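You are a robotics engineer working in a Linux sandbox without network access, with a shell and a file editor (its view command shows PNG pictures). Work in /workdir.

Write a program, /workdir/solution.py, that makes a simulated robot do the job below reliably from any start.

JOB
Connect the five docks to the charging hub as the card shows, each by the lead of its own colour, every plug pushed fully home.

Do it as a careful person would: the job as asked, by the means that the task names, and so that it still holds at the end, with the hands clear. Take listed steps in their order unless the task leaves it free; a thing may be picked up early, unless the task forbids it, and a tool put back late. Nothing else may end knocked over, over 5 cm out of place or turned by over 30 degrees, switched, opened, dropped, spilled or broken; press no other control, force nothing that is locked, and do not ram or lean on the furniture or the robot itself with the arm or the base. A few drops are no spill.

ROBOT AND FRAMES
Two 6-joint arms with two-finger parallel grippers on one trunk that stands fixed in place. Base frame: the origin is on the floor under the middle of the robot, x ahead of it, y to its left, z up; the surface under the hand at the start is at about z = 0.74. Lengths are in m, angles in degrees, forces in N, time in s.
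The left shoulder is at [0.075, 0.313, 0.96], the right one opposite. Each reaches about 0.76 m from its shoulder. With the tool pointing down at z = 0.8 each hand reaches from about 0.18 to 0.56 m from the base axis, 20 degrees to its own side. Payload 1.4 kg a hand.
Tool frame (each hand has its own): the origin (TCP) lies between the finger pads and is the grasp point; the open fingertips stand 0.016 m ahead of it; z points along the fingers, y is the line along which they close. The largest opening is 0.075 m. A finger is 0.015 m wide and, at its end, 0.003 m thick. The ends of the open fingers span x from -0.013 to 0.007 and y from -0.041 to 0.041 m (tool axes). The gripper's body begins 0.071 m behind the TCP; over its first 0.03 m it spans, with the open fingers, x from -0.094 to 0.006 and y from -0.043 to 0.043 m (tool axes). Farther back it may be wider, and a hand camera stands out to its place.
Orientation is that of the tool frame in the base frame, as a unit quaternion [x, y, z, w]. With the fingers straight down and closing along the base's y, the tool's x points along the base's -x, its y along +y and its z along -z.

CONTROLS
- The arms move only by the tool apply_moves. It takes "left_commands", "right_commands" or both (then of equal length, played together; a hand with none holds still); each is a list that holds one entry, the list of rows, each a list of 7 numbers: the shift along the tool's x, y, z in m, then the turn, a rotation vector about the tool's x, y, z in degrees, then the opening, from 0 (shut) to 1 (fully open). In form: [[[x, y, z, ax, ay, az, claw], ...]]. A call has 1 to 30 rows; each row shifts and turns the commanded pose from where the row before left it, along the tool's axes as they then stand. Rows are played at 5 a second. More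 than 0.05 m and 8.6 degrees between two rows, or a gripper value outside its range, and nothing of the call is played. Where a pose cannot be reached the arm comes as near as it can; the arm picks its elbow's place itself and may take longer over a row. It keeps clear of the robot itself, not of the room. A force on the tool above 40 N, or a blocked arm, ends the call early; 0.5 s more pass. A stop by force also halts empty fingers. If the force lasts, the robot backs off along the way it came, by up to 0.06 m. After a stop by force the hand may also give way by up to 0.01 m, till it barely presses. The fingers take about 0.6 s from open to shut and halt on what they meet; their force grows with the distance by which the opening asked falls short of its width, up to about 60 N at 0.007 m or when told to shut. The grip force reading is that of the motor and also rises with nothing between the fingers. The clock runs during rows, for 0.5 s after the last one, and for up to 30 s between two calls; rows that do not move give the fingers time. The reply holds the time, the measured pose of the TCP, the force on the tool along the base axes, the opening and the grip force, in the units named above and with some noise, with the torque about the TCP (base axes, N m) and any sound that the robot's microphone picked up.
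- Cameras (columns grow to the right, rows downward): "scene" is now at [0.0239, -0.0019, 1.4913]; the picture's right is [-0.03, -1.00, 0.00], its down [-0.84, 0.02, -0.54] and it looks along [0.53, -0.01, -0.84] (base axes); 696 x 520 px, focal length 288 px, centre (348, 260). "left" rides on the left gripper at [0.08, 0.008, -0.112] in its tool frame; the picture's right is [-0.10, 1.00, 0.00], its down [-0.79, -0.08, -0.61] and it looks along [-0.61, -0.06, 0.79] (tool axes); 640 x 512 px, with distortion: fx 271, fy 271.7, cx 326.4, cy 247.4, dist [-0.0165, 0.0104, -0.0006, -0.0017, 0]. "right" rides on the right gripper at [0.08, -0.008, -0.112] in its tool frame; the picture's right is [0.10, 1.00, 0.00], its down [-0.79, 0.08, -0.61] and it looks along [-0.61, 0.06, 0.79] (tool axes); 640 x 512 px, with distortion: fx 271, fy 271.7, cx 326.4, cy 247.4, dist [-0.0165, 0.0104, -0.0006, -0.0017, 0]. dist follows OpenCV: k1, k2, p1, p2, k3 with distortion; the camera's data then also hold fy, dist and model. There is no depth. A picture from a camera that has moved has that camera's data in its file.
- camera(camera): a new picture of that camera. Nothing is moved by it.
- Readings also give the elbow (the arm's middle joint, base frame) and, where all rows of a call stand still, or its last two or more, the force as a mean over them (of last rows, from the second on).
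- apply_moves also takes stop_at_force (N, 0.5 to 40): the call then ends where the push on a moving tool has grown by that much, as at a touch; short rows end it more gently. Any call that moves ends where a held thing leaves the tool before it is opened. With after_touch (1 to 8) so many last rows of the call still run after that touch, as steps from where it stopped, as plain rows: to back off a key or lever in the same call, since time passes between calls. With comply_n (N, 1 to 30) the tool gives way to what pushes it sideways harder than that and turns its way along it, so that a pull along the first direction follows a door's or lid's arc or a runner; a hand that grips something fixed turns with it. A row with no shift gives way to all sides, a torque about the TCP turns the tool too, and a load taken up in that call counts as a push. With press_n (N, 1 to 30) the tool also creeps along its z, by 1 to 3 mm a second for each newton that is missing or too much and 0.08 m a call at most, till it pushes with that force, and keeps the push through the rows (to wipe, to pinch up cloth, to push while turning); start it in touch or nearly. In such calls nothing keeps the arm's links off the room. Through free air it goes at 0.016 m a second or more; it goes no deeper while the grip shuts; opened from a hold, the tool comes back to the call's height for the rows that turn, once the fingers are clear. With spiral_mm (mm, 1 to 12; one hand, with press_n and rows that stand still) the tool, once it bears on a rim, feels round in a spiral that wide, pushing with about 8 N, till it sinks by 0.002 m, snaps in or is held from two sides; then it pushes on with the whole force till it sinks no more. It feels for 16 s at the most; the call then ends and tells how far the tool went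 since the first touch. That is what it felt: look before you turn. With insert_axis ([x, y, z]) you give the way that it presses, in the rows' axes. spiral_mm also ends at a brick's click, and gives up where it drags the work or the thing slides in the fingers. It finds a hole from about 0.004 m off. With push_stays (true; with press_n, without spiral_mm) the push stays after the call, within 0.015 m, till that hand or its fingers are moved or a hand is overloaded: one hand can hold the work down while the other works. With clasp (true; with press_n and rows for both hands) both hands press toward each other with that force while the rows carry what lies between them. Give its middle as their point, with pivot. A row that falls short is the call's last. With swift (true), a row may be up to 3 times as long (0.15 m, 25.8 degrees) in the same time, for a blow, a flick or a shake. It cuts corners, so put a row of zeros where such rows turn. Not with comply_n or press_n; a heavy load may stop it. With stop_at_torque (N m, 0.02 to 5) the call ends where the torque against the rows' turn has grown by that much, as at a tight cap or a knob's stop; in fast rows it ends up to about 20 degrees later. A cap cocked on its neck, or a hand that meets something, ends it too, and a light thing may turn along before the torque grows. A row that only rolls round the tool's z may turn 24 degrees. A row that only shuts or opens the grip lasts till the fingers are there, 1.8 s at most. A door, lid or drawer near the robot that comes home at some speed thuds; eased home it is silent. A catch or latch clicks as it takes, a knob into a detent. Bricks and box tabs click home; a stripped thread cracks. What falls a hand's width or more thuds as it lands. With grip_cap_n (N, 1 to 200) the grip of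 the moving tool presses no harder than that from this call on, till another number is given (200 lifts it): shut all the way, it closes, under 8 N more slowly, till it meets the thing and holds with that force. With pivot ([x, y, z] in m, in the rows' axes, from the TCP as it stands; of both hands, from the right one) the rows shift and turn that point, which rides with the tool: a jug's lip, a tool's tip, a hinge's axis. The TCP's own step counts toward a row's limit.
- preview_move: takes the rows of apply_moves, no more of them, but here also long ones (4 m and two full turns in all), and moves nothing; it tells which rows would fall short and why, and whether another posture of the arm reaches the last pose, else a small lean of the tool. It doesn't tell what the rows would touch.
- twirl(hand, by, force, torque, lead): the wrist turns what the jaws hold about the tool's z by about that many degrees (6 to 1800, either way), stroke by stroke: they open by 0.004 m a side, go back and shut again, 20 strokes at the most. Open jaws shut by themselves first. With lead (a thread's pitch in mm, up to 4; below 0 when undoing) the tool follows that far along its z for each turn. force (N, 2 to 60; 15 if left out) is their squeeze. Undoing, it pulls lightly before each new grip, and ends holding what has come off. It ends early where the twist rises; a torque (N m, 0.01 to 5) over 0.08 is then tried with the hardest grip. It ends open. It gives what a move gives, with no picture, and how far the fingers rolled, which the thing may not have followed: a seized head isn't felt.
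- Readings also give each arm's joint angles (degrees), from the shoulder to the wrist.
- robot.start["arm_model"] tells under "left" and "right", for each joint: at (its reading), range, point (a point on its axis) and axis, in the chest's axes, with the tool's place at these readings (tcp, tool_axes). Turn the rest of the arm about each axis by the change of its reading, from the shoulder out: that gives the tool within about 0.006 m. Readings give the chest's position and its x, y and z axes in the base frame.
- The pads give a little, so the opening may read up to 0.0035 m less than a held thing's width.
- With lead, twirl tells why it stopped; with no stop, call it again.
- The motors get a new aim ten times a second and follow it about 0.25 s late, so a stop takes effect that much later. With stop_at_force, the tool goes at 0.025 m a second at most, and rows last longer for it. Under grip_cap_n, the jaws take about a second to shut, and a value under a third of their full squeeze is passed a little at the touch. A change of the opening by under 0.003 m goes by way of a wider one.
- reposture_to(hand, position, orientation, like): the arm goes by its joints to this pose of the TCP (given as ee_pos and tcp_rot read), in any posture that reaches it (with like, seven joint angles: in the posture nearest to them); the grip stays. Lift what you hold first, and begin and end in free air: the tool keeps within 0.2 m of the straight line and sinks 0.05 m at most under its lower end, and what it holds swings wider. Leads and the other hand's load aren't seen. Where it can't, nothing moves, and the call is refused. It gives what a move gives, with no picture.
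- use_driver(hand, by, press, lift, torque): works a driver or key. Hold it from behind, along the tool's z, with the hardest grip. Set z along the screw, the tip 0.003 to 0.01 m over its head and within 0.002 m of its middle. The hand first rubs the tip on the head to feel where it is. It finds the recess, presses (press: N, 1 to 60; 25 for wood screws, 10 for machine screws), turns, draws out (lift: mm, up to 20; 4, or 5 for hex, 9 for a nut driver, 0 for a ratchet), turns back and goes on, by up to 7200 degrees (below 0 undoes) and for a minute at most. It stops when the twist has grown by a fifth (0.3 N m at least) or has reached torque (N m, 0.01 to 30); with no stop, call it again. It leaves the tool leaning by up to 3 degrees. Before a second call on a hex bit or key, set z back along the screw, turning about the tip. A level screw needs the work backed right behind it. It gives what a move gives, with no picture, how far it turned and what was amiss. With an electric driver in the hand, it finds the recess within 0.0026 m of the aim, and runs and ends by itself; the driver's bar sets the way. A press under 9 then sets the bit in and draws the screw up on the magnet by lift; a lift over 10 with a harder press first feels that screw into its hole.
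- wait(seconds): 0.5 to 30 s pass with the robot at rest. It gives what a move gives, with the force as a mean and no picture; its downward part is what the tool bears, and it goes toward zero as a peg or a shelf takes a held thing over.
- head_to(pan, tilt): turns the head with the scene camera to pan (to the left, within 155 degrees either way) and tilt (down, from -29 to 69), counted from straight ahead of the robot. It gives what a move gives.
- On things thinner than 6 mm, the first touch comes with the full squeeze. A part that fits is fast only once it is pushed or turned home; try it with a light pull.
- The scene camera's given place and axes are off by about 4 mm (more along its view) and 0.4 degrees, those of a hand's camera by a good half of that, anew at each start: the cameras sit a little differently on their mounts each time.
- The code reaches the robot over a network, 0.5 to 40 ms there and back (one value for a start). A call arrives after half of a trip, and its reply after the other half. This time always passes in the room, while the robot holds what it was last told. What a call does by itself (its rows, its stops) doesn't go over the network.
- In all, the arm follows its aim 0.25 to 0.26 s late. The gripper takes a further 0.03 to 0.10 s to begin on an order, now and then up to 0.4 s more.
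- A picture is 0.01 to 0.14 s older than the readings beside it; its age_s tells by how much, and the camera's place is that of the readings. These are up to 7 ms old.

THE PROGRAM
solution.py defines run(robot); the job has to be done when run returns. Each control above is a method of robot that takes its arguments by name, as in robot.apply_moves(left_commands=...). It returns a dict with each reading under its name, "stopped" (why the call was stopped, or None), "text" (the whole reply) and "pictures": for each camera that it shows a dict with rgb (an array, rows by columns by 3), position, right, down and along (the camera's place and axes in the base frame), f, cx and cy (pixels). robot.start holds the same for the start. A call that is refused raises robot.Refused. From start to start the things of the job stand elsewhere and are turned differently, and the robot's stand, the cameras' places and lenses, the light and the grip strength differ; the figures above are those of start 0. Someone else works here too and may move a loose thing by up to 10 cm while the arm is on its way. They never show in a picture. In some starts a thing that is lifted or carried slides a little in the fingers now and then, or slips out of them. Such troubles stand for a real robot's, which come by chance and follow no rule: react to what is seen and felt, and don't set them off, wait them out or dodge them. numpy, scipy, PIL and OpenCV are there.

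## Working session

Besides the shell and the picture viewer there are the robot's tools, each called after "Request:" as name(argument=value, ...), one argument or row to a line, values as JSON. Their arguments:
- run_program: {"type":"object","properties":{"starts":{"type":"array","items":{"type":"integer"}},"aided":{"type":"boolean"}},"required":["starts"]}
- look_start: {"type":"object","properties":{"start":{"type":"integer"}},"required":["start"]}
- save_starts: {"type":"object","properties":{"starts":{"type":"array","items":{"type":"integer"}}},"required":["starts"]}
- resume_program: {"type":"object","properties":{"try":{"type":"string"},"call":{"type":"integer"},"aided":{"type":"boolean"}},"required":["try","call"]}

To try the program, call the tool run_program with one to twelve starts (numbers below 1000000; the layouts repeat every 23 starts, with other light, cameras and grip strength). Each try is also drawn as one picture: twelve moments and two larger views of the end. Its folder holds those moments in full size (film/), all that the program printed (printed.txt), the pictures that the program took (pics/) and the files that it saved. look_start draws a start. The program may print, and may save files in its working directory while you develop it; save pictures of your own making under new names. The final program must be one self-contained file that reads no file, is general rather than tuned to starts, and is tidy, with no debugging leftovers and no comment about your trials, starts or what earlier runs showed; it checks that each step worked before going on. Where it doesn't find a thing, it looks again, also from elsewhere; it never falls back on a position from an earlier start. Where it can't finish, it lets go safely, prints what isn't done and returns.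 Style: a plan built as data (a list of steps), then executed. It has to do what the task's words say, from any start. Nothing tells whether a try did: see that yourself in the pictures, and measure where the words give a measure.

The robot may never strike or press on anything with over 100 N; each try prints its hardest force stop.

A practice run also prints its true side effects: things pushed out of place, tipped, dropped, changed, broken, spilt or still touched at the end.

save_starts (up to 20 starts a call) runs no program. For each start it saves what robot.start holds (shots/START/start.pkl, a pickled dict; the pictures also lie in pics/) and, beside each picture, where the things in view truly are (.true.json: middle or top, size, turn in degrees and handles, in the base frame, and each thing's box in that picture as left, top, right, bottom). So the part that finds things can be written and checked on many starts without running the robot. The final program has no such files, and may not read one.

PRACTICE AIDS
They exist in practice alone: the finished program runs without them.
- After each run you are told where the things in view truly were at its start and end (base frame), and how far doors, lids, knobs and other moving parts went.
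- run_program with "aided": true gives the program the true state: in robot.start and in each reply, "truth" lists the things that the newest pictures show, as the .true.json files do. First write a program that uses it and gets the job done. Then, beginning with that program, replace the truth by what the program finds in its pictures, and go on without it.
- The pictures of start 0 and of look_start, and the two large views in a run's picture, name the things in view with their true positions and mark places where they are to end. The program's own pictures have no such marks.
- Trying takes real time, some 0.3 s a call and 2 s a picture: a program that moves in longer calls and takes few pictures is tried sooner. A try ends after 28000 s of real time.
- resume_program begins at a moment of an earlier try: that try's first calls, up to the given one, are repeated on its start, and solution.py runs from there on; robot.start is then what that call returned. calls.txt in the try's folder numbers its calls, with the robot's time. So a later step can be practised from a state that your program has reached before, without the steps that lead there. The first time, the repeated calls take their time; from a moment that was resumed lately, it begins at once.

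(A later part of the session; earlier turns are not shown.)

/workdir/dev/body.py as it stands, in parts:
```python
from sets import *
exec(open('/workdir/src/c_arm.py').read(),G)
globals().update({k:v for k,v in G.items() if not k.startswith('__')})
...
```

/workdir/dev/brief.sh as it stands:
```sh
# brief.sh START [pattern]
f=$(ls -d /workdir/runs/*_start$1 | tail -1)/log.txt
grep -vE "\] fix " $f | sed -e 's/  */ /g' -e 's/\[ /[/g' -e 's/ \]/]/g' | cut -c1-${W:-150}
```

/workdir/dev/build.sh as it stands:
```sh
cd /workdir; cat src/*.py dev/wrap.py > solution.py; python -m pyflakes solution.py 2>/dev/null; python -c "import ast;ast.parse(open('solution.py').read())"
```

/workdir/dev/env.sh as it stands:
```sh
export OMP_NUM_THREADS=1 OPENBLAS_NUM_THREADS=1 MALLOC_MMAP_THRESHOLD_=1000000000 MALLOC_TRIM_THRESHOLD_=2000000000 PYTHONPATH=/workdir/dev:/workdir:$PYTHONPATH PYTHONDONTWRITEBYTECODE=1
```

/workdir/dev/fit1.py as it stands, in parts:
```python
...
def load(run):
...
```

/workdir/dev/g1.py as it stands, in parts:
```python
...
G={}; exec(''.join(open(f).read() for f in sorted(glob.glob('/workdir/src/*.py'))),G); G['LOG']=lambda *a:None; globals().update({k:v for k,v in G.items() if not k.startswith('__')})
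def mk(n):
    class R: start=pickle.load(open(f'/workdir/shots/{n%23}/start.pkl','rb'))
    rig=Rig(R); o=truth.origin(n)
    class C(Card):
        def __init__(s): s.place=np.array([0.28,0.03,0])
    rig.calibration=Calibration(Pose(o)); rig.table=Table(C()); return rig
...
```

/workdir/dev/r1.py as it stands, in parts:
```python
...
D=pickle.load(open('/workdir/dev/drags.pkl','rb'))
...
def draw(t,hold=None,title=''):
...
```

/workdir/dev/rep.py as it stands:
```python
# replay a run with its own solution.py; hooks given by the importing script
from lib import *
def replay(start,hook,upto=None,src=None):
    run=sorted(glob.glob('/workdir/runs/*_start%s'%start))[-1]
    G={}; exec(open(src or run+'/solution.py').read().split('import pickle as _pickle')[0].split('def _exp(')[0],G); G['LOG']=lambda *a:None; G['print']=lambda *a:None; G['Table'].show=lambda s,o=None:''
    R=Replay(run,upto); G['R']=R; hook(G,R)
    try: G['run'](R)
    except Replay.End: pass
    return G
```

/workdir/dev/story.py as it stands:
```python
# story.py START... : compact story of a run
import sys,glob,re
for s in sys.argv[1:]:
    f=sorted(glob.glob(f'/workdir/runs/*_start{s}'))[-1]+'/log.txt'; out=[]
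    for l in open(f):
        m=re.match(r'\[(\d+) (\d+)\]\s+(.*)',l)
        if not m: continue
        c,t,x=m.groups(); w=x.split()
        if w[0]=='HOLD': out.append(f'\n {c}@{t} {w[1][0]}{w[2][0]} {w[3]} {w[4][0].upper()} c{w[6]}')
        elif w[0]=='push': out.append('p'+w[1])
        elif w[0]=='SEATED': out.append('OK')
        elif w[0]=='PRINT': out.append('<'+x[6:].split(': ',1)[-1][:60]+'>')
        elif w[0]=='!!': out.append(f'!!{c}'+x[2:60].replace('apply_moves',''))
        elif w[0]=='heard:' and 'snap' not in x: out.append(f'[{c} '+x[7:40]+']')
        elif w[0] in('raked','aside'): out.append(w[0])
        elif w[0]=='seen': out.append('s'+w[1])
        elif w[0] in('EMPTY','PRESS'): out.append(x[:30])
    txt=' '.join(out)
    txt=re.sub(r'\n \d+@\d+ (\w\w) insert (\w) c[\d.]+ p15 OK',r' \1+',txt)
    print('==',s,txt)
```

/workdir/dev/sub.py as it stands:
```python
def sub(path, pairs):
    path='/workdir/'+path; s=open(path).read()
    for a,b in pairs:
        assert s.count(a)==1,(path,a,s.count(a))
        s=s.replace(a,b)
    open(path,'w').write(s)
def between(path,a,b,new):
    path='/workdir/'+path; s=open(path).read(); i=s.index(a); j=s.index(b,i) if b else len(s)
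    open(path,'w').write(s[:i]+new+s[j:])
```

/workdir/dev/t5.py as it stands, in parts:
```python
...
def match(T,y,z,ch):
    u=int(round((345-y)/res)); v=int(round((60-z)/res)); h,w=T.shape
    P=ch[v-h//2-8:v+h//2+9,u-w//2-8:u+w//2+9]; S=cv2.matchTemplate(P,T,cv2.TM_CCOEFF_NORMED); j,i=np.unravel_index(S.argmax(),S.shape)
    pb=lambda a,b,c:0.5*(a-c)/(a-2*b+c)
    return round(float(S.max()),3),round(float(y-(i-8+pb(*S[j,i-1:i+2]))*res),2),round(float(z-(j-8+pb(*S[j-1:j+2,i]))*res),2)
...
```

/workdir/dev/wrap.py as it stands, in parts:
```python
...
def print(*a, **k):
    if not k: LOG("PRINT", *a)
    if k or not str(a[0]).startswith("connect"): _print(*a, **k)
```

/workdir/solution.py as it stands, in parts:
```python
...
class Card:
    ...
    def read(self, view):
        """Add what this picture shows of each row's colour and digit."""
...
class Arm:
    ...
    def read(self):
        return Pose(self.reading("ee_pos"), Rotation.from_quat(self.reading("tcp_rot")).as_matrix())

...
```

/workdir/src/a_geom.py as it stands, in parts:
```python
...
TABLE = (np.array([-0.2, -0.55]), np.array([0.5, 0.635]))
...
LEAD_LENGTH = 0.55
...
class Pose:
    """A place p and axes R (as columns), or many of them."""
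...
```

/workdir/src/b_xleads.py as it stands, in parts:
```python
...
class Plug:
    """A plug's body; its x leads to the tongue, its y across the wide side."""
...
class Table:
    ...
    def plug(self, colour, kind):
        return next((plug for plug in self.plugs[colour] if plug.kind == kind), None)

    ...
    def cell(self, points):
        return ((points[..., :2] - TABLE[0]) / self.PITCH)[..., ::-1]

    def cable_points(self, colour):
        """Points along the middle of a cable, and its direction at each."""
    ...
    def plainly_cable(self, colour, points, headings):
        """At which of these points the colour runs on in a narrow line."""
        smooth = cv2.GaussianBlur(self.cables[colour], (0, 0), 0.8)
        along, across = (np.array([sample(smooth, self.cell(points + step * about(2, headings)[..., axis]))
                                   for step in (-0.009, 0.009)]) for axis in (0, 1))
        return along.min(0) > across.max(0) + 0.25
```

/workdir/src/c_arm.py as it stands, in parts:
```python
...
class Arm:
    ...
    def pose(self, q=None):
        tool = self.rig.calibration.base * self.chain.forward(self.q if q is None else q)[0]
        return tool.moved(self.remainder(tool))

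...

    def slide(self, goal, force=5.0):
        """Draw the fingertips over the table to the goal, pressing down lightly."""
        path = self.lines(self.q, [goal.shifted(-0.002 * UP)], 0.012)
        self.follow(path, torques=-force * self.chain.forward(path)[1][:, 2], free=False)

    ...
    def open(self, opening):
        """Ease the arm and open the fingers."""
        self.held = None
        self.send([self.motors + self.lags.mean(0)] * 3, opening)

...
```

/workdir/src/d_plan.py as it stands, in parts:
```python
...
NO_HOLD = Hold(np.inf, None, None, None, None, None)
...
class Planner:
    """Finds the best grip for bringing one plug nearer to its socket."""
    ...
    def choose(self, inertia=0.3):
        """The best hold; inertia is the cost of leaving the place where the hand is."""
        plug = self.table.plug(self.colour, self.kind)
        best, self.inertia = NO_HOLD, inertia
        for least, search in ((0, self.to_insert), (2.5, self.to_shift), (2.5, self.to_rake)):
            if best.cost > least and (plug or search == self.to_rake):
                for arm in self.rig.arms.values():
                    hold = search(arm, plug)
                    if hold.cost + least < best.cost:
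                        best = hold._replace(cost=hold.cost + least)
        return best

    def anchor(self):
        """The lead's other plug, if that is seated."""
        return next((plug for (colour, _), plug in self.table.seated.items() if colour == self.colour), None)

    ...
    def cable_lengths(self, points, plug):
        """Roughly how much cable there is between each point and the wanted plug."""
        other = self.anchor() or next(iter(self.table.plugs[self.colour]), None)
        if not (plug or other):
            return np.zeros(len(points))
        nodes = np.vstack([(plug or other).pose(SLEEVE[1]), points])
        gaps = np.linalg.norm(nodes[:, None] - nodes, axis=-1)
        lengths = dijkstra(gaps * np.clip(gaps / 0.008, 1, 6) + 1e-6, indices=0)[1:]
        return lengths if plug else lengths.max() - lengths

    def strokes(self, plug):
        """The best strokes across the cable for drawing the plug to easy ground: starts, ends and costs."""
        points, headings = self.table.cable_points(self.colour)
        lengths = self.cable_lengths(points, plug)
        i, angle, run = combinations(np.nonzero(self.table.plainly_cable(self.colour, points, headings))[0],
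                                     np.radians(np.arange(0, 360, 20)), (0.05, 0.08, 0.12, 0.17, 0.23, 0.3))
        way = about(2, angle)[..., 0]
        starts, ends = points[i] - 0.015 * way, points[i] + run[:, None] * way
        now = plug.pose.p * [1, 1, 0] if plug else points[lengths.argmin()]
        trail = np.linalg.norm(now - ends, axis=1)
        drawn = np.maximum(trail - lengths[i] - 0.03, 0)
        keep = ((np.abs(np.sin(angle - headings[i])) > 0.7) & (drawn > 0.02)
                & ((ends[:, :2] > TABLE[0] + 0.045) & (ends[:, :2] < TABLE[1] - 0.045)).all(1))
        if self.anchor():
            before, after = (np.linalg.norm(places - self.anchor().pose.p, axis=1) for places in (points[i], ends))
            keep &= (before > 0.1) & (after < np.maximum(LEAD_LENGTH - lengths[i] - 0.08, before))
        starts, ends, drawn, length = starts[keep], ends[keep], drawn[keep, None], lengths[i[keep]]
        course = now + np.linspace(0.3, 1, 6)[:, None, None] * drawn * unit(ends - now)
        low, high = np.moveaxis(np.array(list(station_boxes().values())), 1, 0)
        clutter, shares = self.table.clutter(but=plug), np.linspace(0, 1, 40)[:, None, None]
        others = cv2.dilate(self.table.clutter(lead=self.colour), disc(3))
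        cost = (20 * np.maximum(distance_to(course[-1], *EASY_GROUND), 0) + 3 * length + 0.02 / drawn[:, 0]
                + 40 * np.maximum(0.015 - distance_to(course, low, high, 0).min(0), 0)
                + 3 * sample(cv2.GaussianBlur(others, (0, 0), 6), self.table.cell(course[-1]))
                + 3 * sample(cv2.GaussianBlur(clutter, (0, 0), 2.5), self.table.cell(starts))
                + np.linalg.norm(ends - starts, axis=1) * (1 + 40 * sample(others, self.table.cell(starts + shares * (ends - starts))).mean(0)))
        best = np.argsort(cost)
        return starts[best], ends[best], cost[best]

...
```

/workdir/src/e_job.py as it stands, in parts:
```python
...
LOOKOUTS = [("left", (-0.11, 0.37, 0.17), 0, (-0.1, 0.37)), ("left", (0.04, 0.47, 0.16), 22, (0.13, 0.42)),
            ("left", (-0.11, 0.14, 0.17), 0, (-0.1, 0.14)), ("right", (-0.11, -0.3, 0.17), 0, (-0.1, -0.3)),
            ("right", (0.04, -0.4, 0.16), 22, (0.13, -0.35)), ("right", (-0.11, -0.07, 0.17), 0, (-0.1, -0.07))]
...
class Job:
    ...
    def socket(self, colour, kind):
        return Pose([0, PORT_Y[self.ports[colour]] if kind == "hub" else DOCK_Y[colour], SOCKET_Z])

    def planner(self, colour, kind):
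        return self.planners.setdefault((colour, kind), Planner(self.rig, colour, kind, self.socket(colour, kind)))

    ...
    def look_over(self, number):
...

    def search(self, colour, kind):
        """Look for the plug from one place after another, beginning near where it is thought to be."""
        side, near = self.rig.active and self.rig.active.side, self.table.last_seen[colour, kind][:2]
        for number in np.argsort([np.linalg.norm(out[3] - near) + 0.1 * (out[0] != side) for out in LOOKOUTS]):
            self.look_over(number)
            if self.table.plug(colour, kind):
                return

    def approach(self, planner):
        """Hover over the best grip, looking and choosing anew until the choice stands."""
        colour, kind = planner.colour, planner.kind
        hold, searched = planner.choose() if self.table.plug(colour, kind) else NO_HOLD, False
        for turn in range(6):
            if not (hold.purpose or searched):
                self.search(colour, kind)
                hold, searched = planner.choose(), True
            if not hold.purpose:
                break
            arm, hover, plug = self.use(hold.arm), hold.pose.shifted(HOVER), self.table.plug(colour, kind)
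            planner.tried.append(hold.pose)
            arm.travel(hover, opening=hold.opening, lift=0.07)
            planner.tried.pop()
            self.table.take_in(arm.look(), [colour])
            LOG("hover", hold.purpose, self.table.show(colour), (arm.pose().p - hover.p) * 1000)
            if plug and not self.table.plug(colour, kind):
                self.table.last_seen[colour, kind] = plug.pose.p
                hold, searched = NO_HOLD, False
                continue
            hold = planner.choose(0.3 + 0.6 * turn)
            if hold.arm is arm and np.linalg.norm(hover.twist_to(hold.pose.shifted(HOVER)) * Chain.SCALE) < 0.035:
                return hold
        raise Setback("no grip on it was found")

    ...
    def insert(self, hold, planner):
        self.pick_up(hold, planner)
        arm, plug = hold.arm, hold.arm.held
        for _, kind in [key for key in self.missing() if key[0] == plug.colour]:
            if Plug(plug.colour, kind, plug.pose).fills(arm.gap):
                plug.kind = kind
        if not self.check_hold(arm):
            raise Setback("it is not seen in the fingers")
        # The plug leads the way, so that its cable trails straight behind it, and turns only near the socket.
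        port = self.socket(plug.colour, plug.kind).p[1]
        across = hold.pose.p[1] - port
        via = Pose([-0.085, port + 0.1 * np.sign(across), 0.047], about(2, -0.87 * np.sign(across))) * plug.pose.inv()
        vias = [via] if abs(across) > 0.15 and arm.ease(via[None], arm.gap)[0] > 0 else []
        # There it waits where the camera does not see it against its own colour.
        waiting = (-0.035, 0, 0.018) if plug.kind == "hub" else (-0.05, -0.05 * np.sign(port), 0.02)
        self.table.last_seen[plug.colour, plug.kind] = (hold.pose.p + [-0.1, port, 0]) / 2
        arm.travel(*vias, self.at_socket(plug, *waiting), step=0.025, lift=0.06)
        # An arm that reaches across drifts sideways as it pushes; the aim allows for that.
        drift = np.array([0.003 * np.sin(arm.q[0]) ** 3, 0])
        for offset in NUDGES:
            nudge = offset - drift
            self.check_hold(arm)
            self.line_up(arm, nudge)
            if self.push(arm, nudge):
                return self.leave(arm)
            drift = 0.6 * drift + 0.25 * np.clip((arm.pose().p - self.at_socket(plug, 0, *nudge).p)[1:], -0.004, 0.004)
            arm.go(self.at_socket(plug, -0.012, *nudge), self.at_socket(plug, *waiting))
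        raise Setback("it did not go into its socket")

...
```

```bash
cd /workdir; . dev/env.sh; python dev/story.py 163 166 171; sh dev/brief.sh 163 | grep -vE "close|held|push|snap" | awk '/HOLD red/{f=1} f' | head -90
```

```text
== 163 s4 s3 s1 s0 
 21@52 yh shift L c3.1  yh+ s0  yd+ 
 70@151 bh insert L c0.4 p15 p15 p15 OK s1 <no grip on it was found> s1 
 113@228 bd rake L c4.3 raked s0  bd+ 
 143@284 rh rake L c4.4 raked s0 
 152@308 rh insert L c0.1 p15 p15 p15 p15 p15 <it did not go into its socket> aside 
 214@397 rh insert L c0.3 p15 p19 p15 p19 p15 p19 OK s1 
 265@481 rd rake L c6.9 raked s0 s2 s1 <no grip on it was found> s0 <no grip on it was found> s0 <no grip on it was found> s0 <no grip on it was found> s0 <no grip on it was found> s0 <no grip on it was found>  gh+ s3  gd+ 
 320@588 oh rake R c3.2 raked s3 
 329@613 oh shift R c3.8  oh+ s4 
 362@678 od insert R c0.6 <it sits badly in the fingers> aside  od+ s0 <no grip on it was found> s0 <no grip on it was found> s0 <no grip on it was found> s0 <no grip on it was found> s0 <no grip on it was found> s0 <no grip on it was found> s0 <no grip on it was found> s0 <no grip on it was found> s0 <no grip on it was found> s0 <no grip on it was found> s0 <no grip on it was found> s0 <no grip on it was found> s0 <no grip on it was found> s0 <no grip on it was found> <the red dock plug>
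== 166 s4 s3 s1 s0 
 21@57 yh insert L c0.1 p15 p15 p15 OK s2  yd+  bh+ s1 
 89@180 bd insert L c1.2 p15 p15 OK 
 116@226 rh rake L c3.8 raked s1  rh+ s1  rd+ 
 174@340 gh shift R c3.1  gh+ s3 s4 
 209@408 gd rake R c3.2 raked s3 s4 s5  gd+  oh+ s4  od+ <nothing>
== 171 s4 s3 s1 s0 
 21@51 bh insert L c0.1 p15 p15 OK s0  bd+ 
 71@135 yh insert L c0.1 p15 p15 p15 p15 OK s2  yd+ 
 133@236 rh rake L c3.1 raked s1 s0 
 143@261 rh rake L c3.0 raked s0 
 151@282 rh rake L c3.2 raked s0 
 159@304 rh insert L c2.8 p15 p15 p15 p15 OK s1 
 200@372 rd rake L c3.8 raked s0 s1  rd+ 
 228@429 gh shift R c3.0  gh+ s3 s4  gd+  oh+ s4  od+ <nothing>
[143 284] HOLD red hub rake left cost 4.4 [0.1886 0.397 0.0166] tilt 42 heading -2 [-0.1044 0.504 0.0173]
[145 289] down 0.004 [2.3 0.5 0.5] [-5.6, 0.1, 3.2]
[146 291] down 0.007 [2.4 0.8 -0.2] [-4.7, 0.7, 4.9]
[147 297] raked [14.0971 -7.7924 0.1195] [4.6, -1.1, 1.5]
[150 302] seen 0 rh81(-30,382,z6,a-103) oh94(54,-383,z6,a114) od93(131,-350,z6,a111) gd90(-64,-274,z6,a110) gh80(-143,-303,z6,a111)
[152 308] hover insert rh94(-29,383,z6,a-103) [-2.5029 1.6578 -2.7251]
[152 308] HOLD red hub insert left cost 0.1 [-0.0267 0.3949 0.0185] tilt 25 heading -103 None
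[154 312] down 0.004 [1.3 0.7 -1.] [-0.1, 1.4, 4.7]
[155 314] took gap 17.3 [-1.4904 1.0089 -1.0891] height -0.1 plug z 6.2
[206 385] PRINT connect red hub: it did not go into its socket
[206 385] aside False [-0.1109 -0.0196 0.0167]
[212 394] hover insert rh95(-105,-15,z6,a-61) [-2.1264 1.1734 -3.451]
[214 397] hover insert rh95(-105,-16,z6,a-59) [-0.1421 -0.5016 -1.6741]
[214 397] HOLD red hub insert left cost 0.3 [-0.1113 -0.005 0.0185] tilt 25 heading -59 None
[216 402] down 0.004 [-0.2 -0.9 -0.6] [-1.9, 3.0, 3.2]
[217 403] down 0.007 [1. 0.4 -1.1] [-2.7, 3.7, 6.2]
[218 404] took gap 16.6 [-0.0268 -0.795 -1.5614] height -0.6 plug z 5.9
[259 466] SEATED red hub
[263 474] seen 1 rd81(179,312,z6,a-19) oh94(54,-383,z6,a114) od93(131,-350,z6,a111) gd90(-64,-274,z6,a110) gh80(-143,-303,z6,a111)
[265 481] hover rake rd81(179,312,z6,a-19) [-1.1074 -0.7333 -3.7026]
[265 481] HOLD red dock rake left cost 6.9 [0.0448 0.3711 0.0115] tilt 44 heading 85 [-0.1293 0.3103 0.0115]
[267 486] down 0.004 [2.1 1. 1.8] [-4.0, 0.7, 3.9]
[268 490] raked [11.7776 12.0881 3.0542] [2.8, 1.5, 2.0]
[271 496] seen 0 oh94(54,-383,z6,a114) od93(131,-350,z6,a111) gd90(-64,-274,z6,a110) gh80(-143,-303,z6,a111)
[273 498] seen 2 oh94(54,-383,z6,a114) od93(131,-350,z6,a111) gd90(-64,-274,z6,a110) gh80(-143,-303,z6,a111)
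[275 505] seen 1 rd85(122,337,z6,a-1) oh94(54,-383,z6,a114) od93(131,-350,z6,a111) gd90(-64,-274,z6,a110) gh80(-143,-303,z6,a111)
[275 505] PRINT connect red dock: no grip on it was found
[277 509] seen 0 rd85(122,337,z6,a-1) oh94(54,-383,z6,a114) od93(131,-350,z6,a111) gd90(-64,-274,z6,a110) gh80(-143,-303,z6,a111)
[277 509] PRINT connect red dock: no grip on it was found
[279 511] seen 0 rd85(122,337,z6,a-1) oh94(54,-383,z6,a114) od93(131,-350,z6,a111) gd90(-64,-274,z6,a110) gh80(-143,-303,z6,a111)
[279 511] PRINT connect red dock: no grip on it was found
[281 513] seen 0 rd85(122,337,z6,a-1) oh94(54,-383,z6,a114) od93(131,-350,z6,a111) gd90(-64,-274,z6,a110) gh80(-143,-303,z6,a111)
[281 513] PRINT connect red dock: no grip on it was found
[283 515] seen 0 rd85(122,337,z6,a-1) oh94(54,-383,z6,a114) od93(131,-350,z6,a111) gd90(-64,-274,z6,a110) gh80(-143,-303,z6,a111)
[283 515] PRINT connect red dock: no grip on it was found
[285 517] seen 0 rd85(122,337,z6,a-1) oh94(54,-383,z6,a114) od93(131,-350,z6,a111) gd90(-64,-274,z6,a110) gh80(-143,-303,z6,a111)
[285 517] PRINT connect red dock: no grip on it was found
[288 527] hover insert gd93(-64,-274,z5,a110) gh88(-143,-303,z5,a111) [1.1 0.2118 0.4676]
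[288 527] HOLD green hub insert right cost 2.6 [-0.1445 -0.3143 0.0184] tilt 20 heading 81 None
[290 535] down 0.004 [-1.2 0.2 -0.8] [-0.8, 1.3, 4.8]
[291 536] took gap 16.8 [-0.587 -0.0136 -0.762] height 0.2 plug z 4.8
[299 550] SEATED green hub
[303 556] seen 3 rd85(122,337,z6,a-1) oh94(54,-383,z6,a114) od93(131,-350,z6,a111) gd88(-54,-256,z6,a22)
[305 561] hover insert gd88(-53,-256,z5,a22) [-2.4357 1.5416 -0.8041]
[305 561] HOLD green dock insert right cost 0.5 [-0.0652 -0.2606 0.0184] tilt 30 heading 22 None
[307 566] down 0.004 [-0.3 0.5 -2.1] [-2.2, -0.8, 4.4]
[308 568] took gap 12.9 [1.2947 0.0061 -2.0078] height -1.0 plug z 4.9
[316 579] SEATED green dock
[320 588] hover rake od93(131,-349,z5,a110) oh94(56,-381,z5,a112) [-0.9814 1.5412 -4.3072]
[320 588] HOLD orange hub rake right cost 3.2 [0.0838 -0.4201 0.0173] tilt 32 heading -23 [-0.1464 -0.3362 0.0173]
[322 594] down 0.004 [-0.6 1.1 -1.] [-4.0, 1.2, 3.1]
[323 596] down 0.007 [1.1 -0.2 -0.7] [-3.5, 0.3, 3.4]
[324 601] raked [6.6277 0.8314 0.6538] [3.1, -0.4, 0.9]
[327 606] seen 3 rd85(122,337,z6,a-1) oh90(-172,-315,z6,a143)
[329 613] hover shift oh90(-172,-315,z6,a143) [-0.6755 -0.1731 -0.1691]
[329 613] HOLD orange hub shift right cost 3.8 [-0.1817 -0.3077 0.0184] tilt 20 heading -37 [-0.0655 -0.2642 0.0194]
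[331 620] down 0.004 [-1.1 0.7 -1.3] [-0.4, -0.2, 7.0]
[332 622] took gap 17.3 [-1.3211 0.0847 -1.4036] height -0.4 plug z 6.1
[339 637] hover insert oh92(-70,-276,z6,a100) [-2.1269 3.3076 -0.6431]
[341 642] hover insert oh92(-69,-276,z7,a100) [-0.2403 0.3954 1.0488]
[341 642] HOLD orange hub insert right cost 1.4 [-0.0694 -0.2878 0.0184] tilt 20 heading 90 None
[343 646] down 0.004 [-0.3 0.5 -0.3] [0.0, -0.3, 7.7]
[344 647] took gap 17.3 [0.8066 0.4809 -0.1037] height 0.9 plug z 6.5
[356 666] SEATED orange hub
[360 674] seen 4 rd85(122,337,z6,a-1) od93(116,-338,z6,a-17)
[362 678] hover insert od93(120,-336,z6,a-18) [-0.2241 4.077 -5.5493]
[362 678] HOLD orange dock insert right cost 0.6 [0.1071 -0.3323 0.0184] tilt 30 heading -18 None
[364 682] down 0.004 [3.3 0.3 0.9] [-3.1, 0.1, 0.7]
[365 684] down 0.007 [2.7 -1. 0.9] [-2.9, 0.3, 0.5]
[366 685] took gap 12.8 [2.9592 -0.9749 1.0421] height 2.1 plug z 6.0
[368 686] PRINT connect orange dock: it sits badly in the fingers
[368 686] aside False [-0.0725 -0.3691 0.0191]
[374 695] hover insert od91(-70,-374,z6,a-68) [0.6879 0.1698 -0.9655]
[374 695] HOLD orange dock insert right cost 0.3 [-0.0746 -0.3618 0.0184] tilt 30 heading -68 None
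[376 699] down 0.004 [-0.6 0.5 -1.1] [-0.7, 0.7, 3.7]
[377 701] took gap 13.0 [-0.9883 -0.0097 -1.0042] height -0.0 plug z 5.5
[392 723] SEATED orange dock
[403 741] seen 0 rd85(122,337,z6,a-1)
[403 741] PRINT connect red dock: no grip on it was found
[405 743] seen 0 rd85(122,337,z6,a-1)
[405 743] PRINT connect red dock: no grip on it was found
[407 744] seen 0 rd85(122,337,z6,a-1)
[407 744] PRINT connect red dock: no grip on it was found
[409 746] seen 0 rd85(122,337,z6,a-1)
[409 746] PRINT connect red dock: no grip on it was found
[411 747] seen 0 rd85(122,337,z6,a-1)
[411 747] PRINT connect red dock: no grip on it was found
[413 749] seen 0 rd85(122,337,z6,a-1)
[413 749] PRINT connect red dock: no grip on it was found
[415 751] seen 0 rd85(122,337,z6,a-1)
```

```bash
cd /workdir; . dev/env.sh; python dev/show.py 1 3 - 163:263 163:271 163:275 163:403 171:136 171:147
```

```text
(no output)
```

View /workdir/dev/v.png

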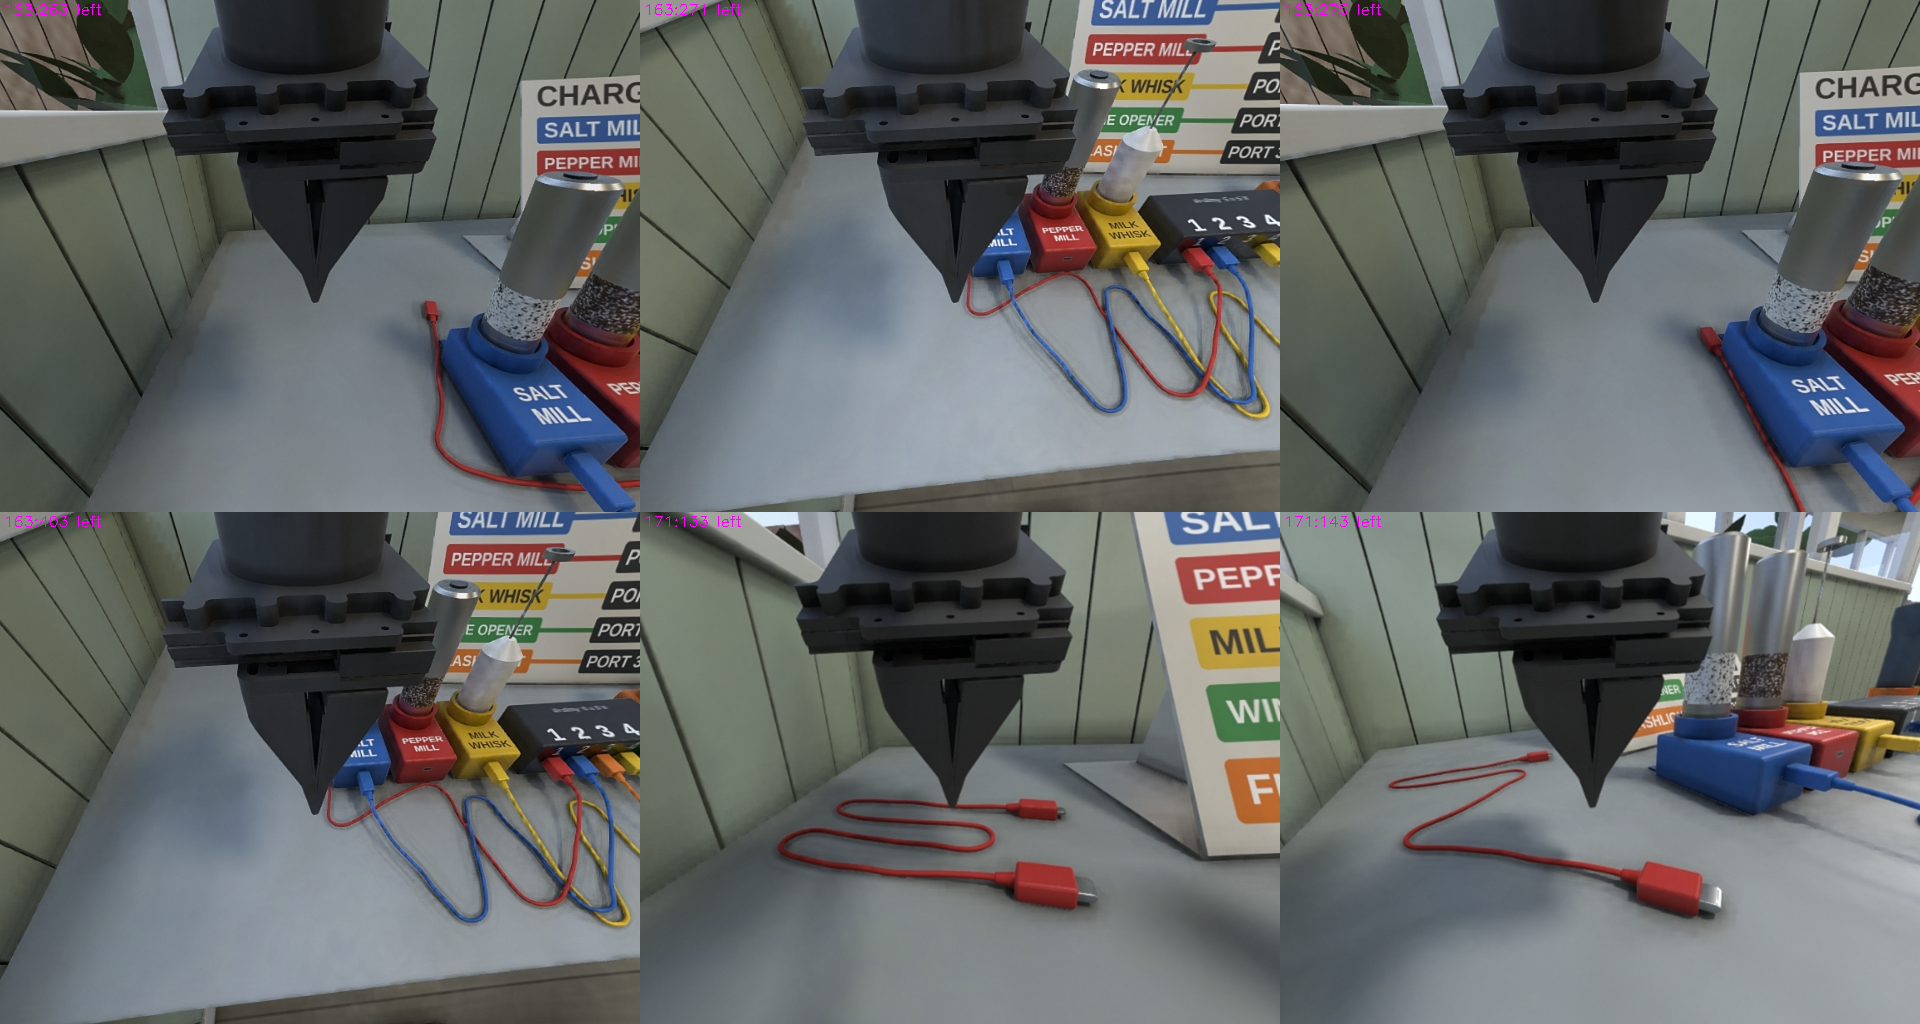

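```bash
cd /workdir; . dev/env.sh; cat >> dev/wrap.py <<'E'

_TABLES = open("tables.pkl", "wb")
_choose = Planner.choose
def _choose2(self, inertia=0.3):
    h = _choose(self, inertia)
    if h.purpose != "insert" or h.cost > 2:
        import zlib
        t = self.table; pl = lambda p: (p.colour, p.kind, p.pose.p, p.pose.R)
        _pickle.dump(dict(call=len(_CALLS), colour=self.colour, kind=self.kind, cables={k: zlib.compress((v * 255).astype(np.uint8).tobytes()) for k, v in t.cables.items()},
             plugs=[pl(p) for p in sum(t.plugs.values(), [])], seated=[pl(p) for p in t.seated.values()], socket=self.socket.p, mean=self.rig.calibration.mean, station=(self.rig.calibration.station.p, self.rig.calibration.station.R),
             card=t.card.place, purpose=h.purpose, cost=h.cost, pose=h.pose and (h.pose.p, h.pose.R), end=h.end and (h.end.p, h.end.R)), _TABLES); _TABLES.flush()
    return h
Planner.choose = _choose2
E
cat > dev/r3.py <<'E'
from rep import *
import sys,zlib
s,upto=int(sys.argv[1]),int(sys.argv[2]); run=sorted(glob.glob('/workdir/runs/*_start%s'%s))[-1]; F=open(run+'/tables.pkl','wb')
def hook(G,R):
    P=G['Planner']; old=P.choose
    def choose(self,inertia=0.3):
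        h=old(self,inertia); t=self.table; pl=lambda p:(p.colour,p.kind,p.pose.p,p.pose.R)
        pickle.dump(dict(call=R.i, colour=self.colour, kind=self.kind, cables={k: zlib.compress((v * 255).astype(np.uint8).tobytes()) for k, v in t.cables.items()},
             plugs=[pl(p) for p in sum(t.plugs.values(), [])], seated=[pl(p) for p in t.seated.values()], socket=self.socket.p, mean=self.rig.calibration.mean, station=(self.rig.calibration.station.p, self.rig.calibration.station.R),
             card=t.card.place, purpose=h.purpose, cost=h.cost, pose=h.pose and (h.pose.p, h.pose.R), end=h.end and (h.end.p, h.end.R)),F); F.flush()
        return h
    P.choose=choose
replay(s,hook,upto)
E
cat > dev/tb.py <<'E'
# tb.py START:call ... : table state at a choice, with old (grey) and new (magenta) holds
from r1 import *
import zlib
def state(s,call):
    f=open(sorted(glob.glob('/workdir/runs/*_start%s'%s))[-1]+'/tables.pkl','rb'); D=[]
    while True:
        try: D.append(pickle.load(f))
        except EOFError: break
    d=[d for d in D if d['call']<=call][-1]; rig=mk(s); t=rig.table
    rig.calibration.station=Pose(*d['station']); rig.calibration.mean=d['mean']; t.card.place=d['card']
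    t.cables={k:np.frombuffer(zlib.decompress(v),np.uint8).reshape(t.cells.shape[:2]).astype(np.float32)/255 for k,v in d['cables'].items()}
    for c,kind,p,R in d['plugs']: t.plugs[c].append(Plug(c,kind,Pose(p,R)))
    for c,kind,p,R in d['seated']: t.seated[c,kind]=Plug(c,kind,Pose(p,R))
    return d,rig,Planner(rig,d['colour'],d['kind'],Pose(d['socket']))
if __name__=='__main__':
  ims=[]
  for a in sys.argv[1:]:
    if ':' in a: s,a=a.split(':')
    d,rig,pl=state(int(s),int(a)); t0=time.time(); h=pl.choose(0); t1=time.time()-t0
    ti=lambda P:'t%.0f h%.0f'%(np.degrees(np.arccos(-P.R[2,2])),np.degrees(np.arctan2(-P.R[0,1],P.R[1,1])))
    title='%s:%d %s%s was %s %.1f | %s %.1f '%(s,d['call'],d['colour'][0],d['kind'][0],d['purpose'],d['cost'],h.purpose,h.cost)+(ti(h.pose) if h.purpose else '')+(' > '+ti(h.end) if h.end else '')+' %.1fs'%t1
    im=draw(rig.table,h,title); px=lambda p:tuple(int(v) for v in np.array(im.shape[1::-1])-1-rig.table.cell(np.array(p)))
    if d['end']: cv2.arrowedLine(im,px(d['pose'][0]),px(d['end'][0]),(120,120,120),1,tipLength=0.1)
    ims.append(im)
  while len(ims)%3 and len(ims)>3: ims.append(0*ims[0])
  cv2.imwrite('/workdir/dev/v.png',np.vstack([np.hstack(ims[i:i+3]) for i in range(0,len(ims),3)]))
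E
cd dev; python r3.py 163 278; python tb.py 163:265 275 277
```

```text
(no output)
```

View /workdir/dev/v.png

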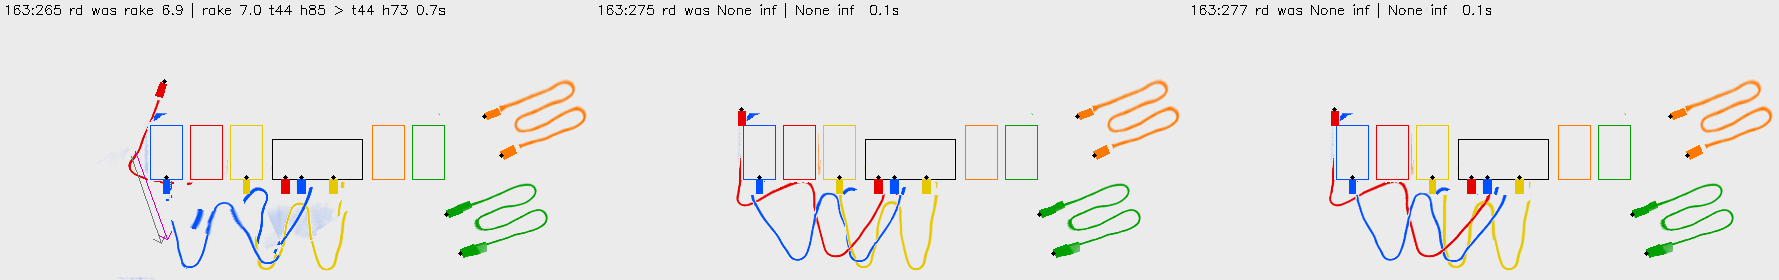

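```bash
cd /workdir/dev; . ./env.sh; cat > r4.py <<'E'
from tb import *
d,rig,pl=state(163,277); t=rig.table; plug=t.plug('red','dock')
P,H=t.cable_points('red'); L=pl.cable_lengths(P,plug); ok=t.plainly_cable('red',P,H)
for k in np.argsort(L)[::2]: print((P[k,:2]*1000).round(),'%.3f'%L[k],round(np.degrees(H[k])),ok[k])
s,e,c=pl.strokes(plug); print(len(s)); 
for k in range(min(10,len(s))): print(s[k],e[k],c[k])
E
python r4.py
```

```text
[ 34. 340.] 0.358 -1 False
[ 22. 340.] 0.370 -6 True
[ 10. 340.] 0.382 0 True
[ -2. 340.] 0.394 1 True
[-18. 342.] 0.413 -9 True
[-34. 346.] 0.432 -13 True
[-42. 346.] 0.440 21 True
[-52. 332.] 0.462 90 True
[-46. 314.] 0.485 -63 True
[-40. 302.] 0.499 -58 False
[-30. 284.] 0.533 -55 False
[-22. 270.] 0.551 -64 True
[-16. 254.] 0.571 -64 True
[-10. 240.] 0.588 -68 True
[ -6. 224.] 0.607 -80 False
[-10. 202.] 0.646 48 False
[-20. 196.] 0.658 23 True
[-34. 194.] 0.673 4 True
[-48. 194.] 0.687 0 True
[-60. 192.] 0.699 7 True
[-86. 186.] 0.760 13 False
[-102.  182.] 0.777 17 True
[-118.  178.] 0.794 17 True
[-132.  174.] 0.808 19 True
[-144.  170.] 0.821 34 True
[-152.  158.] 0.837 69 True
[-152.  138.] 0.863 -69 True
[-144.  124.] 0.880 -51 True
[-136.  114.] 0.893 -48 True
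[-128.  106.] 0.904 -46 True
[-118.   96.] 0.919 -44 True
[-110.   88.] 0.930 -40 True
[-98.  78.] 0.948 -43 True
[-88.  70.] 0.961 -40 True
[-80.  62.] 0.972 -44 True
[-70.  54.] 0.985 -38 True
[-56.  44.] 1.005 -39 True
[-46.  36.] 1.018 -34 True
[-32.  28.] 1.035 -35 False
0
```

```bash
cd /workdir; . dev/env.sh; cat > dev/pp.py <<'E'
import sys,glob,re,collections
import numpy as np
rows=[]
for f in sorted(sum([glob.glob(f'/workdir/runs/{r}_start*/log.txt') for r in sys.argv[1:]],[])):
    s=f.split('start')[1].split('/')[0]; cur=None
    for l in open(f):
        m=re.match(r'\[(\d+) (\d+)\]\s+(.*)',l)
        if not m: continue
        c,t,x=m.groups(); w=x.split()
        num=lambda x:[float(v) for v in re.findall(r'-?\d+\.?\d*',x)]
        if w[0]=='HOLD': cur=dict(s=s,c=int(c),k=w[1][0]+w[2][0],arm=w[4][0].upper(),tilt=int(re.search(r'tilt (\d+)',x)[1]),tries=[],ok=False); rows.append(cur)
        elif w[0] in('close','close!') and cur: last=num(x)
        elif w[0]=='push' and cur:
            n=num(x)
            if n[0]==15: cur['tries'].append([last,n[1:4],np.array(n[4:6]),c])
            else: cur['tries'][-1][1]=n[1:4]
        elif w[0]=='SEATED': cur['ok']=True
S=collections.defaultdict(list)
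for r in rows:
    if not r['tries']: continue
    txt=' '.join('(%.1f,%.1f>%.1f,%.1f x%.0f)'%(*(np.array(a[1:])+N),*(np.array(b[1:])+N),b[0]) for a,b,N,c in r['tries'])
    if len(r['tries'])>1 or not r['ok']: print(r['s'],r['tries'][0][3],r['k'],r['arm'],r['tilt'],txt,'OK' if r['ok'] else 'FAIL')
    if r['ok']:
        a,b,N,c=r['tries'][-1]; S[r['k'],r['arm']].append([len(r['tries']),*(np.array(b[1:])+N)])
for k,v in sorted(S.items()): v=np.array(v); print(k,len(v),'first %d'%(v[:,0]==1).sum(),'seated y,z',v[:,1:].mean(0).round(1),v[:,1:].std(0).round(1))
E
python dev/pp.py 014; W=170 sh dev/brief.sh 163 | sed -n '/^\[155 /,/^\[190 /p'
```

```text
163 83 bh L 30 (-1.7,0.6>-4.8,-0.8 x1) (-0.3,3.2>-1.2,1.6 x0) (0.4,1.5>-0.2,1.9 x7) OK
163 169 rh L 25 (2.0,-1.3>-3.6,1.1 x1) (-0.6,1.3>-4.5,1.0 x0) (1.5,0.3>-3.3,0.4 x-1) (2.1,-1.1>0.4,1.4 x1) (-0.5,1.2>-4.3,1.7 x-2) FAIL
163 232 rh L 25 (1.2,-0.9>-2.6,-3.8 x1) (-0.6,3.9>-0.2,-3.4 x-0) (1.3,1.8>-0.1,0.4 x9) OK
166 36 yh L 25 (-1.3,0.9>-3.6,-0.8 x0) (0.1,2.4>-4.5,1.7 x-0) (1.5,-0.1>-0.4,1.0 x8) OK
166 102 bd L 40 (0.5,1.2>1.6,-3.6 x0) (-0.1,2.1>-0.7,0.3 x7) OK
171 38 bh L 25 (-1.2,1.4>-2.8,-0.3 x-1) (-0.5,3.4>0.8,1.8 x7) OK
171 86 yh L 25 (-1.1,0.4>-4.2,-0.3 x1) (0.2,2.0>-1.8,0.5 x1) (1.0,-0.1>-2.6,-1.3 x-0) (1.1,0.6>0.9,0.5 x8) OK
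171 172 rh L 20 (-1.0,2.1>-1.9,-1.3 x-0) (-0.2,2.9>-1.3,0.6 x-0) (-0.1,1.2>-1.0,-1.6 x-0) (2.2,1.8>1.0,0.7 x8) OK
('bd', 'L') 3 first 2 seated y,z [0.1 0.5] [0.9 0.3]
('bh', 'L') 3 first 1 seated y,z [0.  1.3] [0.6 0.8]
('gd', 'R') 3 first 3 seated y,z [ 0.3 -0.1] [0.4 0. ]
('gh', 'R') 3 first 3 seated y,z [1.2 0.4] [0.7 0.9]
('od', 'R') 3 first 3 seated y,z [-0.6  0.6] [0.6 0.1]
('oh', 'R') 3 first 3 seated y,z [0.1 0.4] [0.6 0.3]
('rd', 'L') 2 first 2 seated y,z [-0.3  0.2] [0.2 0.4]
('rh', 'L') 3 first 1 seated y,z [0.1 0.8] [0.6 0.4]
('yd', 'L') 3 first 3 seated y,z [-1.1  0.1] [0.6 0.2]
('yh', 'L') 2 first 0 seated y,z [0.3 0.8] [0.6 0.2]
('yh', 'R') 1 first 1 seated y,z [1.1 0.3] [0. 0.]
[155 314] took gap 17.3 [-1.4904 1.0089 -1.0891] height -0.1 plug z 6.2
[157 315] held 0 fit 0.69 [2.1 -0.1 0.3] [0.1 -1.1 -0.1] front 3.2 rear z -5.9 | free 0.69 [1. -0. 1.]
[159 322] held 0 fit 0.57 [-0.2 -0.2 0.4] [0.4 -2.1 -0.] front 3.5 rear z -5.7 | free 0.65 [-3.6 -0.2 2.6]
[162 325] close [-0.7 1.7 -3.5]
[164 327] close [-1. 1.3 -2.4]
[166 329] close [0.9 -0.9 -2.9]
[168 331] close! [1.8 3. -2.5]
[169 335] push 15 [1. -2.6 -0.1] [-1. 1.2] tongue 9.5
[171 337] held 0 fit 0.61 [-0.5 -0. 0.4] [0.4 -0.4 0.4] front 4.0 rear z -6.0 | free 0.72 [-4.1 -0. 2.9]
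[174 341] close [-1.6 -0.7 -0.7]
[175 344] push 15 [0.3 -4.6 -1.] [0.1 2.] tongue 9.5
[177 346] held 0 fit 0.68 [-0.6 -0. 0.5] [0.5 0.2 0.1] front 4.7 rear z -6.5 | free 0.75 [-3.3 0. 2.3]
[180 350] close [0.2 0.5 0.]
[181 353] push 15 [-1.2 -4.3 0.1] [1. 0.3] tongue 9.5
[183 355] held 0 fit 0.72 [-0.9 -0. 0.6] [0.5 0.5 0.3] front 5.5 rear z -7.2 | free 0.77 [-2.7 0.1 1.9]
[186 359] close [0.1 1.4 -1.4]
[188 361] close [0.1 2.5 -0.9]
[190 363] close [-2.6 0.5 -1.4]
```

```bash
cd /workdir; . dev/env.sh; python - <<'E'
import sys; sys.path.insert(0,'dev')
from sub import *
sub('src/d_plan.py',[
('''        lengths = dijkstra(gaps * np.clip(gaps / 0.008, 1, 6) + 1e-6, indices=0)[1:]
        return lengths if plug else lengths.max() - lengths
''','''        weights, previous = dijkstra(gaps * np.clip(gaps / 0.008, 1, 6) + 1e-6, indices=0, return_predecessors=True)
        lengths = np.zeros(len(nodes))
        for k in np.argsort(weights)[1:]:
            lengths[k] = lengths[previous[k]] + gaps[k, previous[k]]
        return lengths[1:] if plug else lengths.max() - lengths[1:]
'''),
('''        trail = np.linalg.norm(now - ends, axis=1)
        drawn = np.maximum(trail - lengths[i] - 0.03, 0)
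        keep = ((np.abs(np.sin(angle - headings[i])) > 0.7) & (drawn > 0.02)
                & ((ends[:, :2] > TABLE[0] + 0.045) & (ends[:, :2] < TABLE[1] - 0.045)).all(1))
        if self.anchor():
            before, after = (np.linalg.norm(places - self.anchor().pose.p, axis=1) for places in (points[i], ends))
            keep &= (before > 0.1) & (after < np.maximum(LEAD_LENGTH - lengths[i] - 0.08, before))
        starts, ends, drawn, length = starts[keep], ends[keep], drawn[keep, None], lengths[i[keep]]
''','''        keep = ((np.abs(np.sin(angle - headings[i])) > 0.7)
                & ((ends[:, :2] > TABLE[0] + 0.045) & (ends[:, :2] < TABLE[1] - 0.045)).all(1))
        trailing = lengths[i]
        if self.anchor():
            # Once it is straight, the cable runs round the fingers as round a pulley.
            before, after = (np.linalg.norm(places - self.anchor().pose.p, axis=1) for places in (points[i], ends))
            keep &= (before > 0.1) & (after < np.maximum(LEAD_LENGTH - 0.15, before))
            trailing = np.minimum(trailing, LEAD_LENGTH - 0.06 - after)
        drawn = np.maximum(np.linalg.norm(now - ends, axis=1) - trailing - 0.03, 0.004)
        starts, ends, drawn, length = starts[keep], ends[keep], drawn[keep, None], (3 * lengths[i] - 2 * trailing)[keep]
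'''),
])
sub('src/c_arm.py',[('force=5.0','force=7.5')])
sub('src/e_job.py',[('np.array([0.003 * np.sin','np.array([-0.003 * np.sin'),
('''    def search(self, colour, kind):
        """Look for the plug from one place after another, beginning near where it is thought to be."""
        side, near = self.rig.active and self.rig.active.side, self.table.last_seen[colour, kind][:2]
        for number in np.argsort([np.linalg.norm(out[3] - near) + 0.1 * (out[0] != side) for out in LOOKOUTS]):
            self.look_over(number)
            if self.table.plug(colour, kind):
                return
''','''    def search(self, planner):
        """Look from one place after another, beginning near where the plug is thought to be, until there is a hold."""
        plug, side = self.table.plug(planner.colour, planner.kind), self.rig.active and self.rig.active.side
        near = (plug.pose.p if plug else self.table.last_seen[planner.colour, planner.kind])[:2]
        for number in np.argsort([np.linalg.norm(out[3] - near) + 0.1 * (out[0] != side) for out in LOOKOUTS]):
            self.look_over(number)
            hold = planner.choose() if self.table.plug(planner.colour, planner.kind) else NO_HOLD
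            if hold.purpose:
                return hold
        return planner.choose()
'''),
('''                self.search(colour, kind)
                hold, searched = planner.choose(), True
''','''                hold, searched = self.search(planner), True
'''),
])
E
cd dev; python tb.py 163:265 275 277; cp v.png m0.png; python r1.py 1 2 5 8 9 25; python -c "
import cv2,numpy as np
cv2.imwrite('v.png',np.vstack([cv2.imread('m0.png'),cv2.imread('v.png')]))"
```

```text
(no output)
```

View /workdir/dev/v.png

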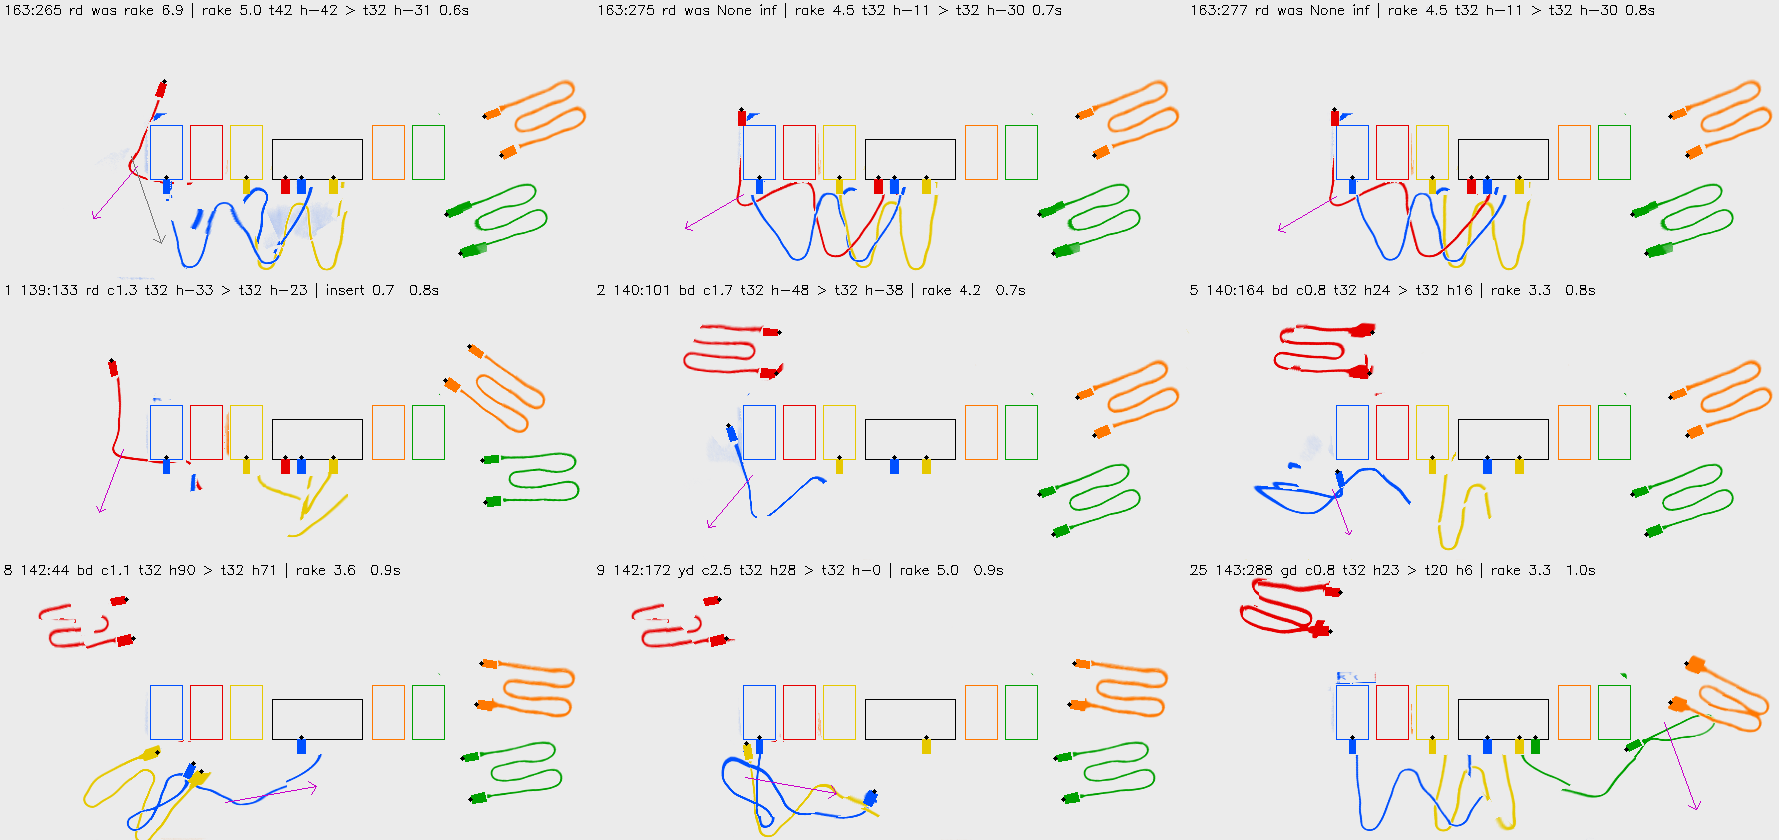

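```bash
cd /workdir; . dev/env.sh; python - <<'E'
import sys; sys.path.insert(0,'dev')
from sub import *
sub('src/d_plan.py',[
('''        keep = ((np.abs(np.sin(angle - headings[i])) > 0.7)
                & ((ends[:, :2] > TABLE[0] + 0.045) & (ends[:, :2] < TABLE[1] - 0.045)).all(1))
''','''        to_edge = np.minimum(ends[:, :2] - TABLE[0], TABLE[1] - ends[:, :2]).min(1)
        keep = (np.abs(np.sin(angle - headings[i])) > 0.7) & (to_edge > np.maximum(0.11 - 0.5 * lengths[i], 0.05))
'''),('(2.5, self.to_rake)','(3.2, self.to_rake)')])
E
sed -i 's/^_CAP = .*/_CAP = 1500/' dev/wrap.py; sh dev/build.sh; python -c "import ast;ast.parse(open('solution.py').read())"
```

```text
(no output)
```

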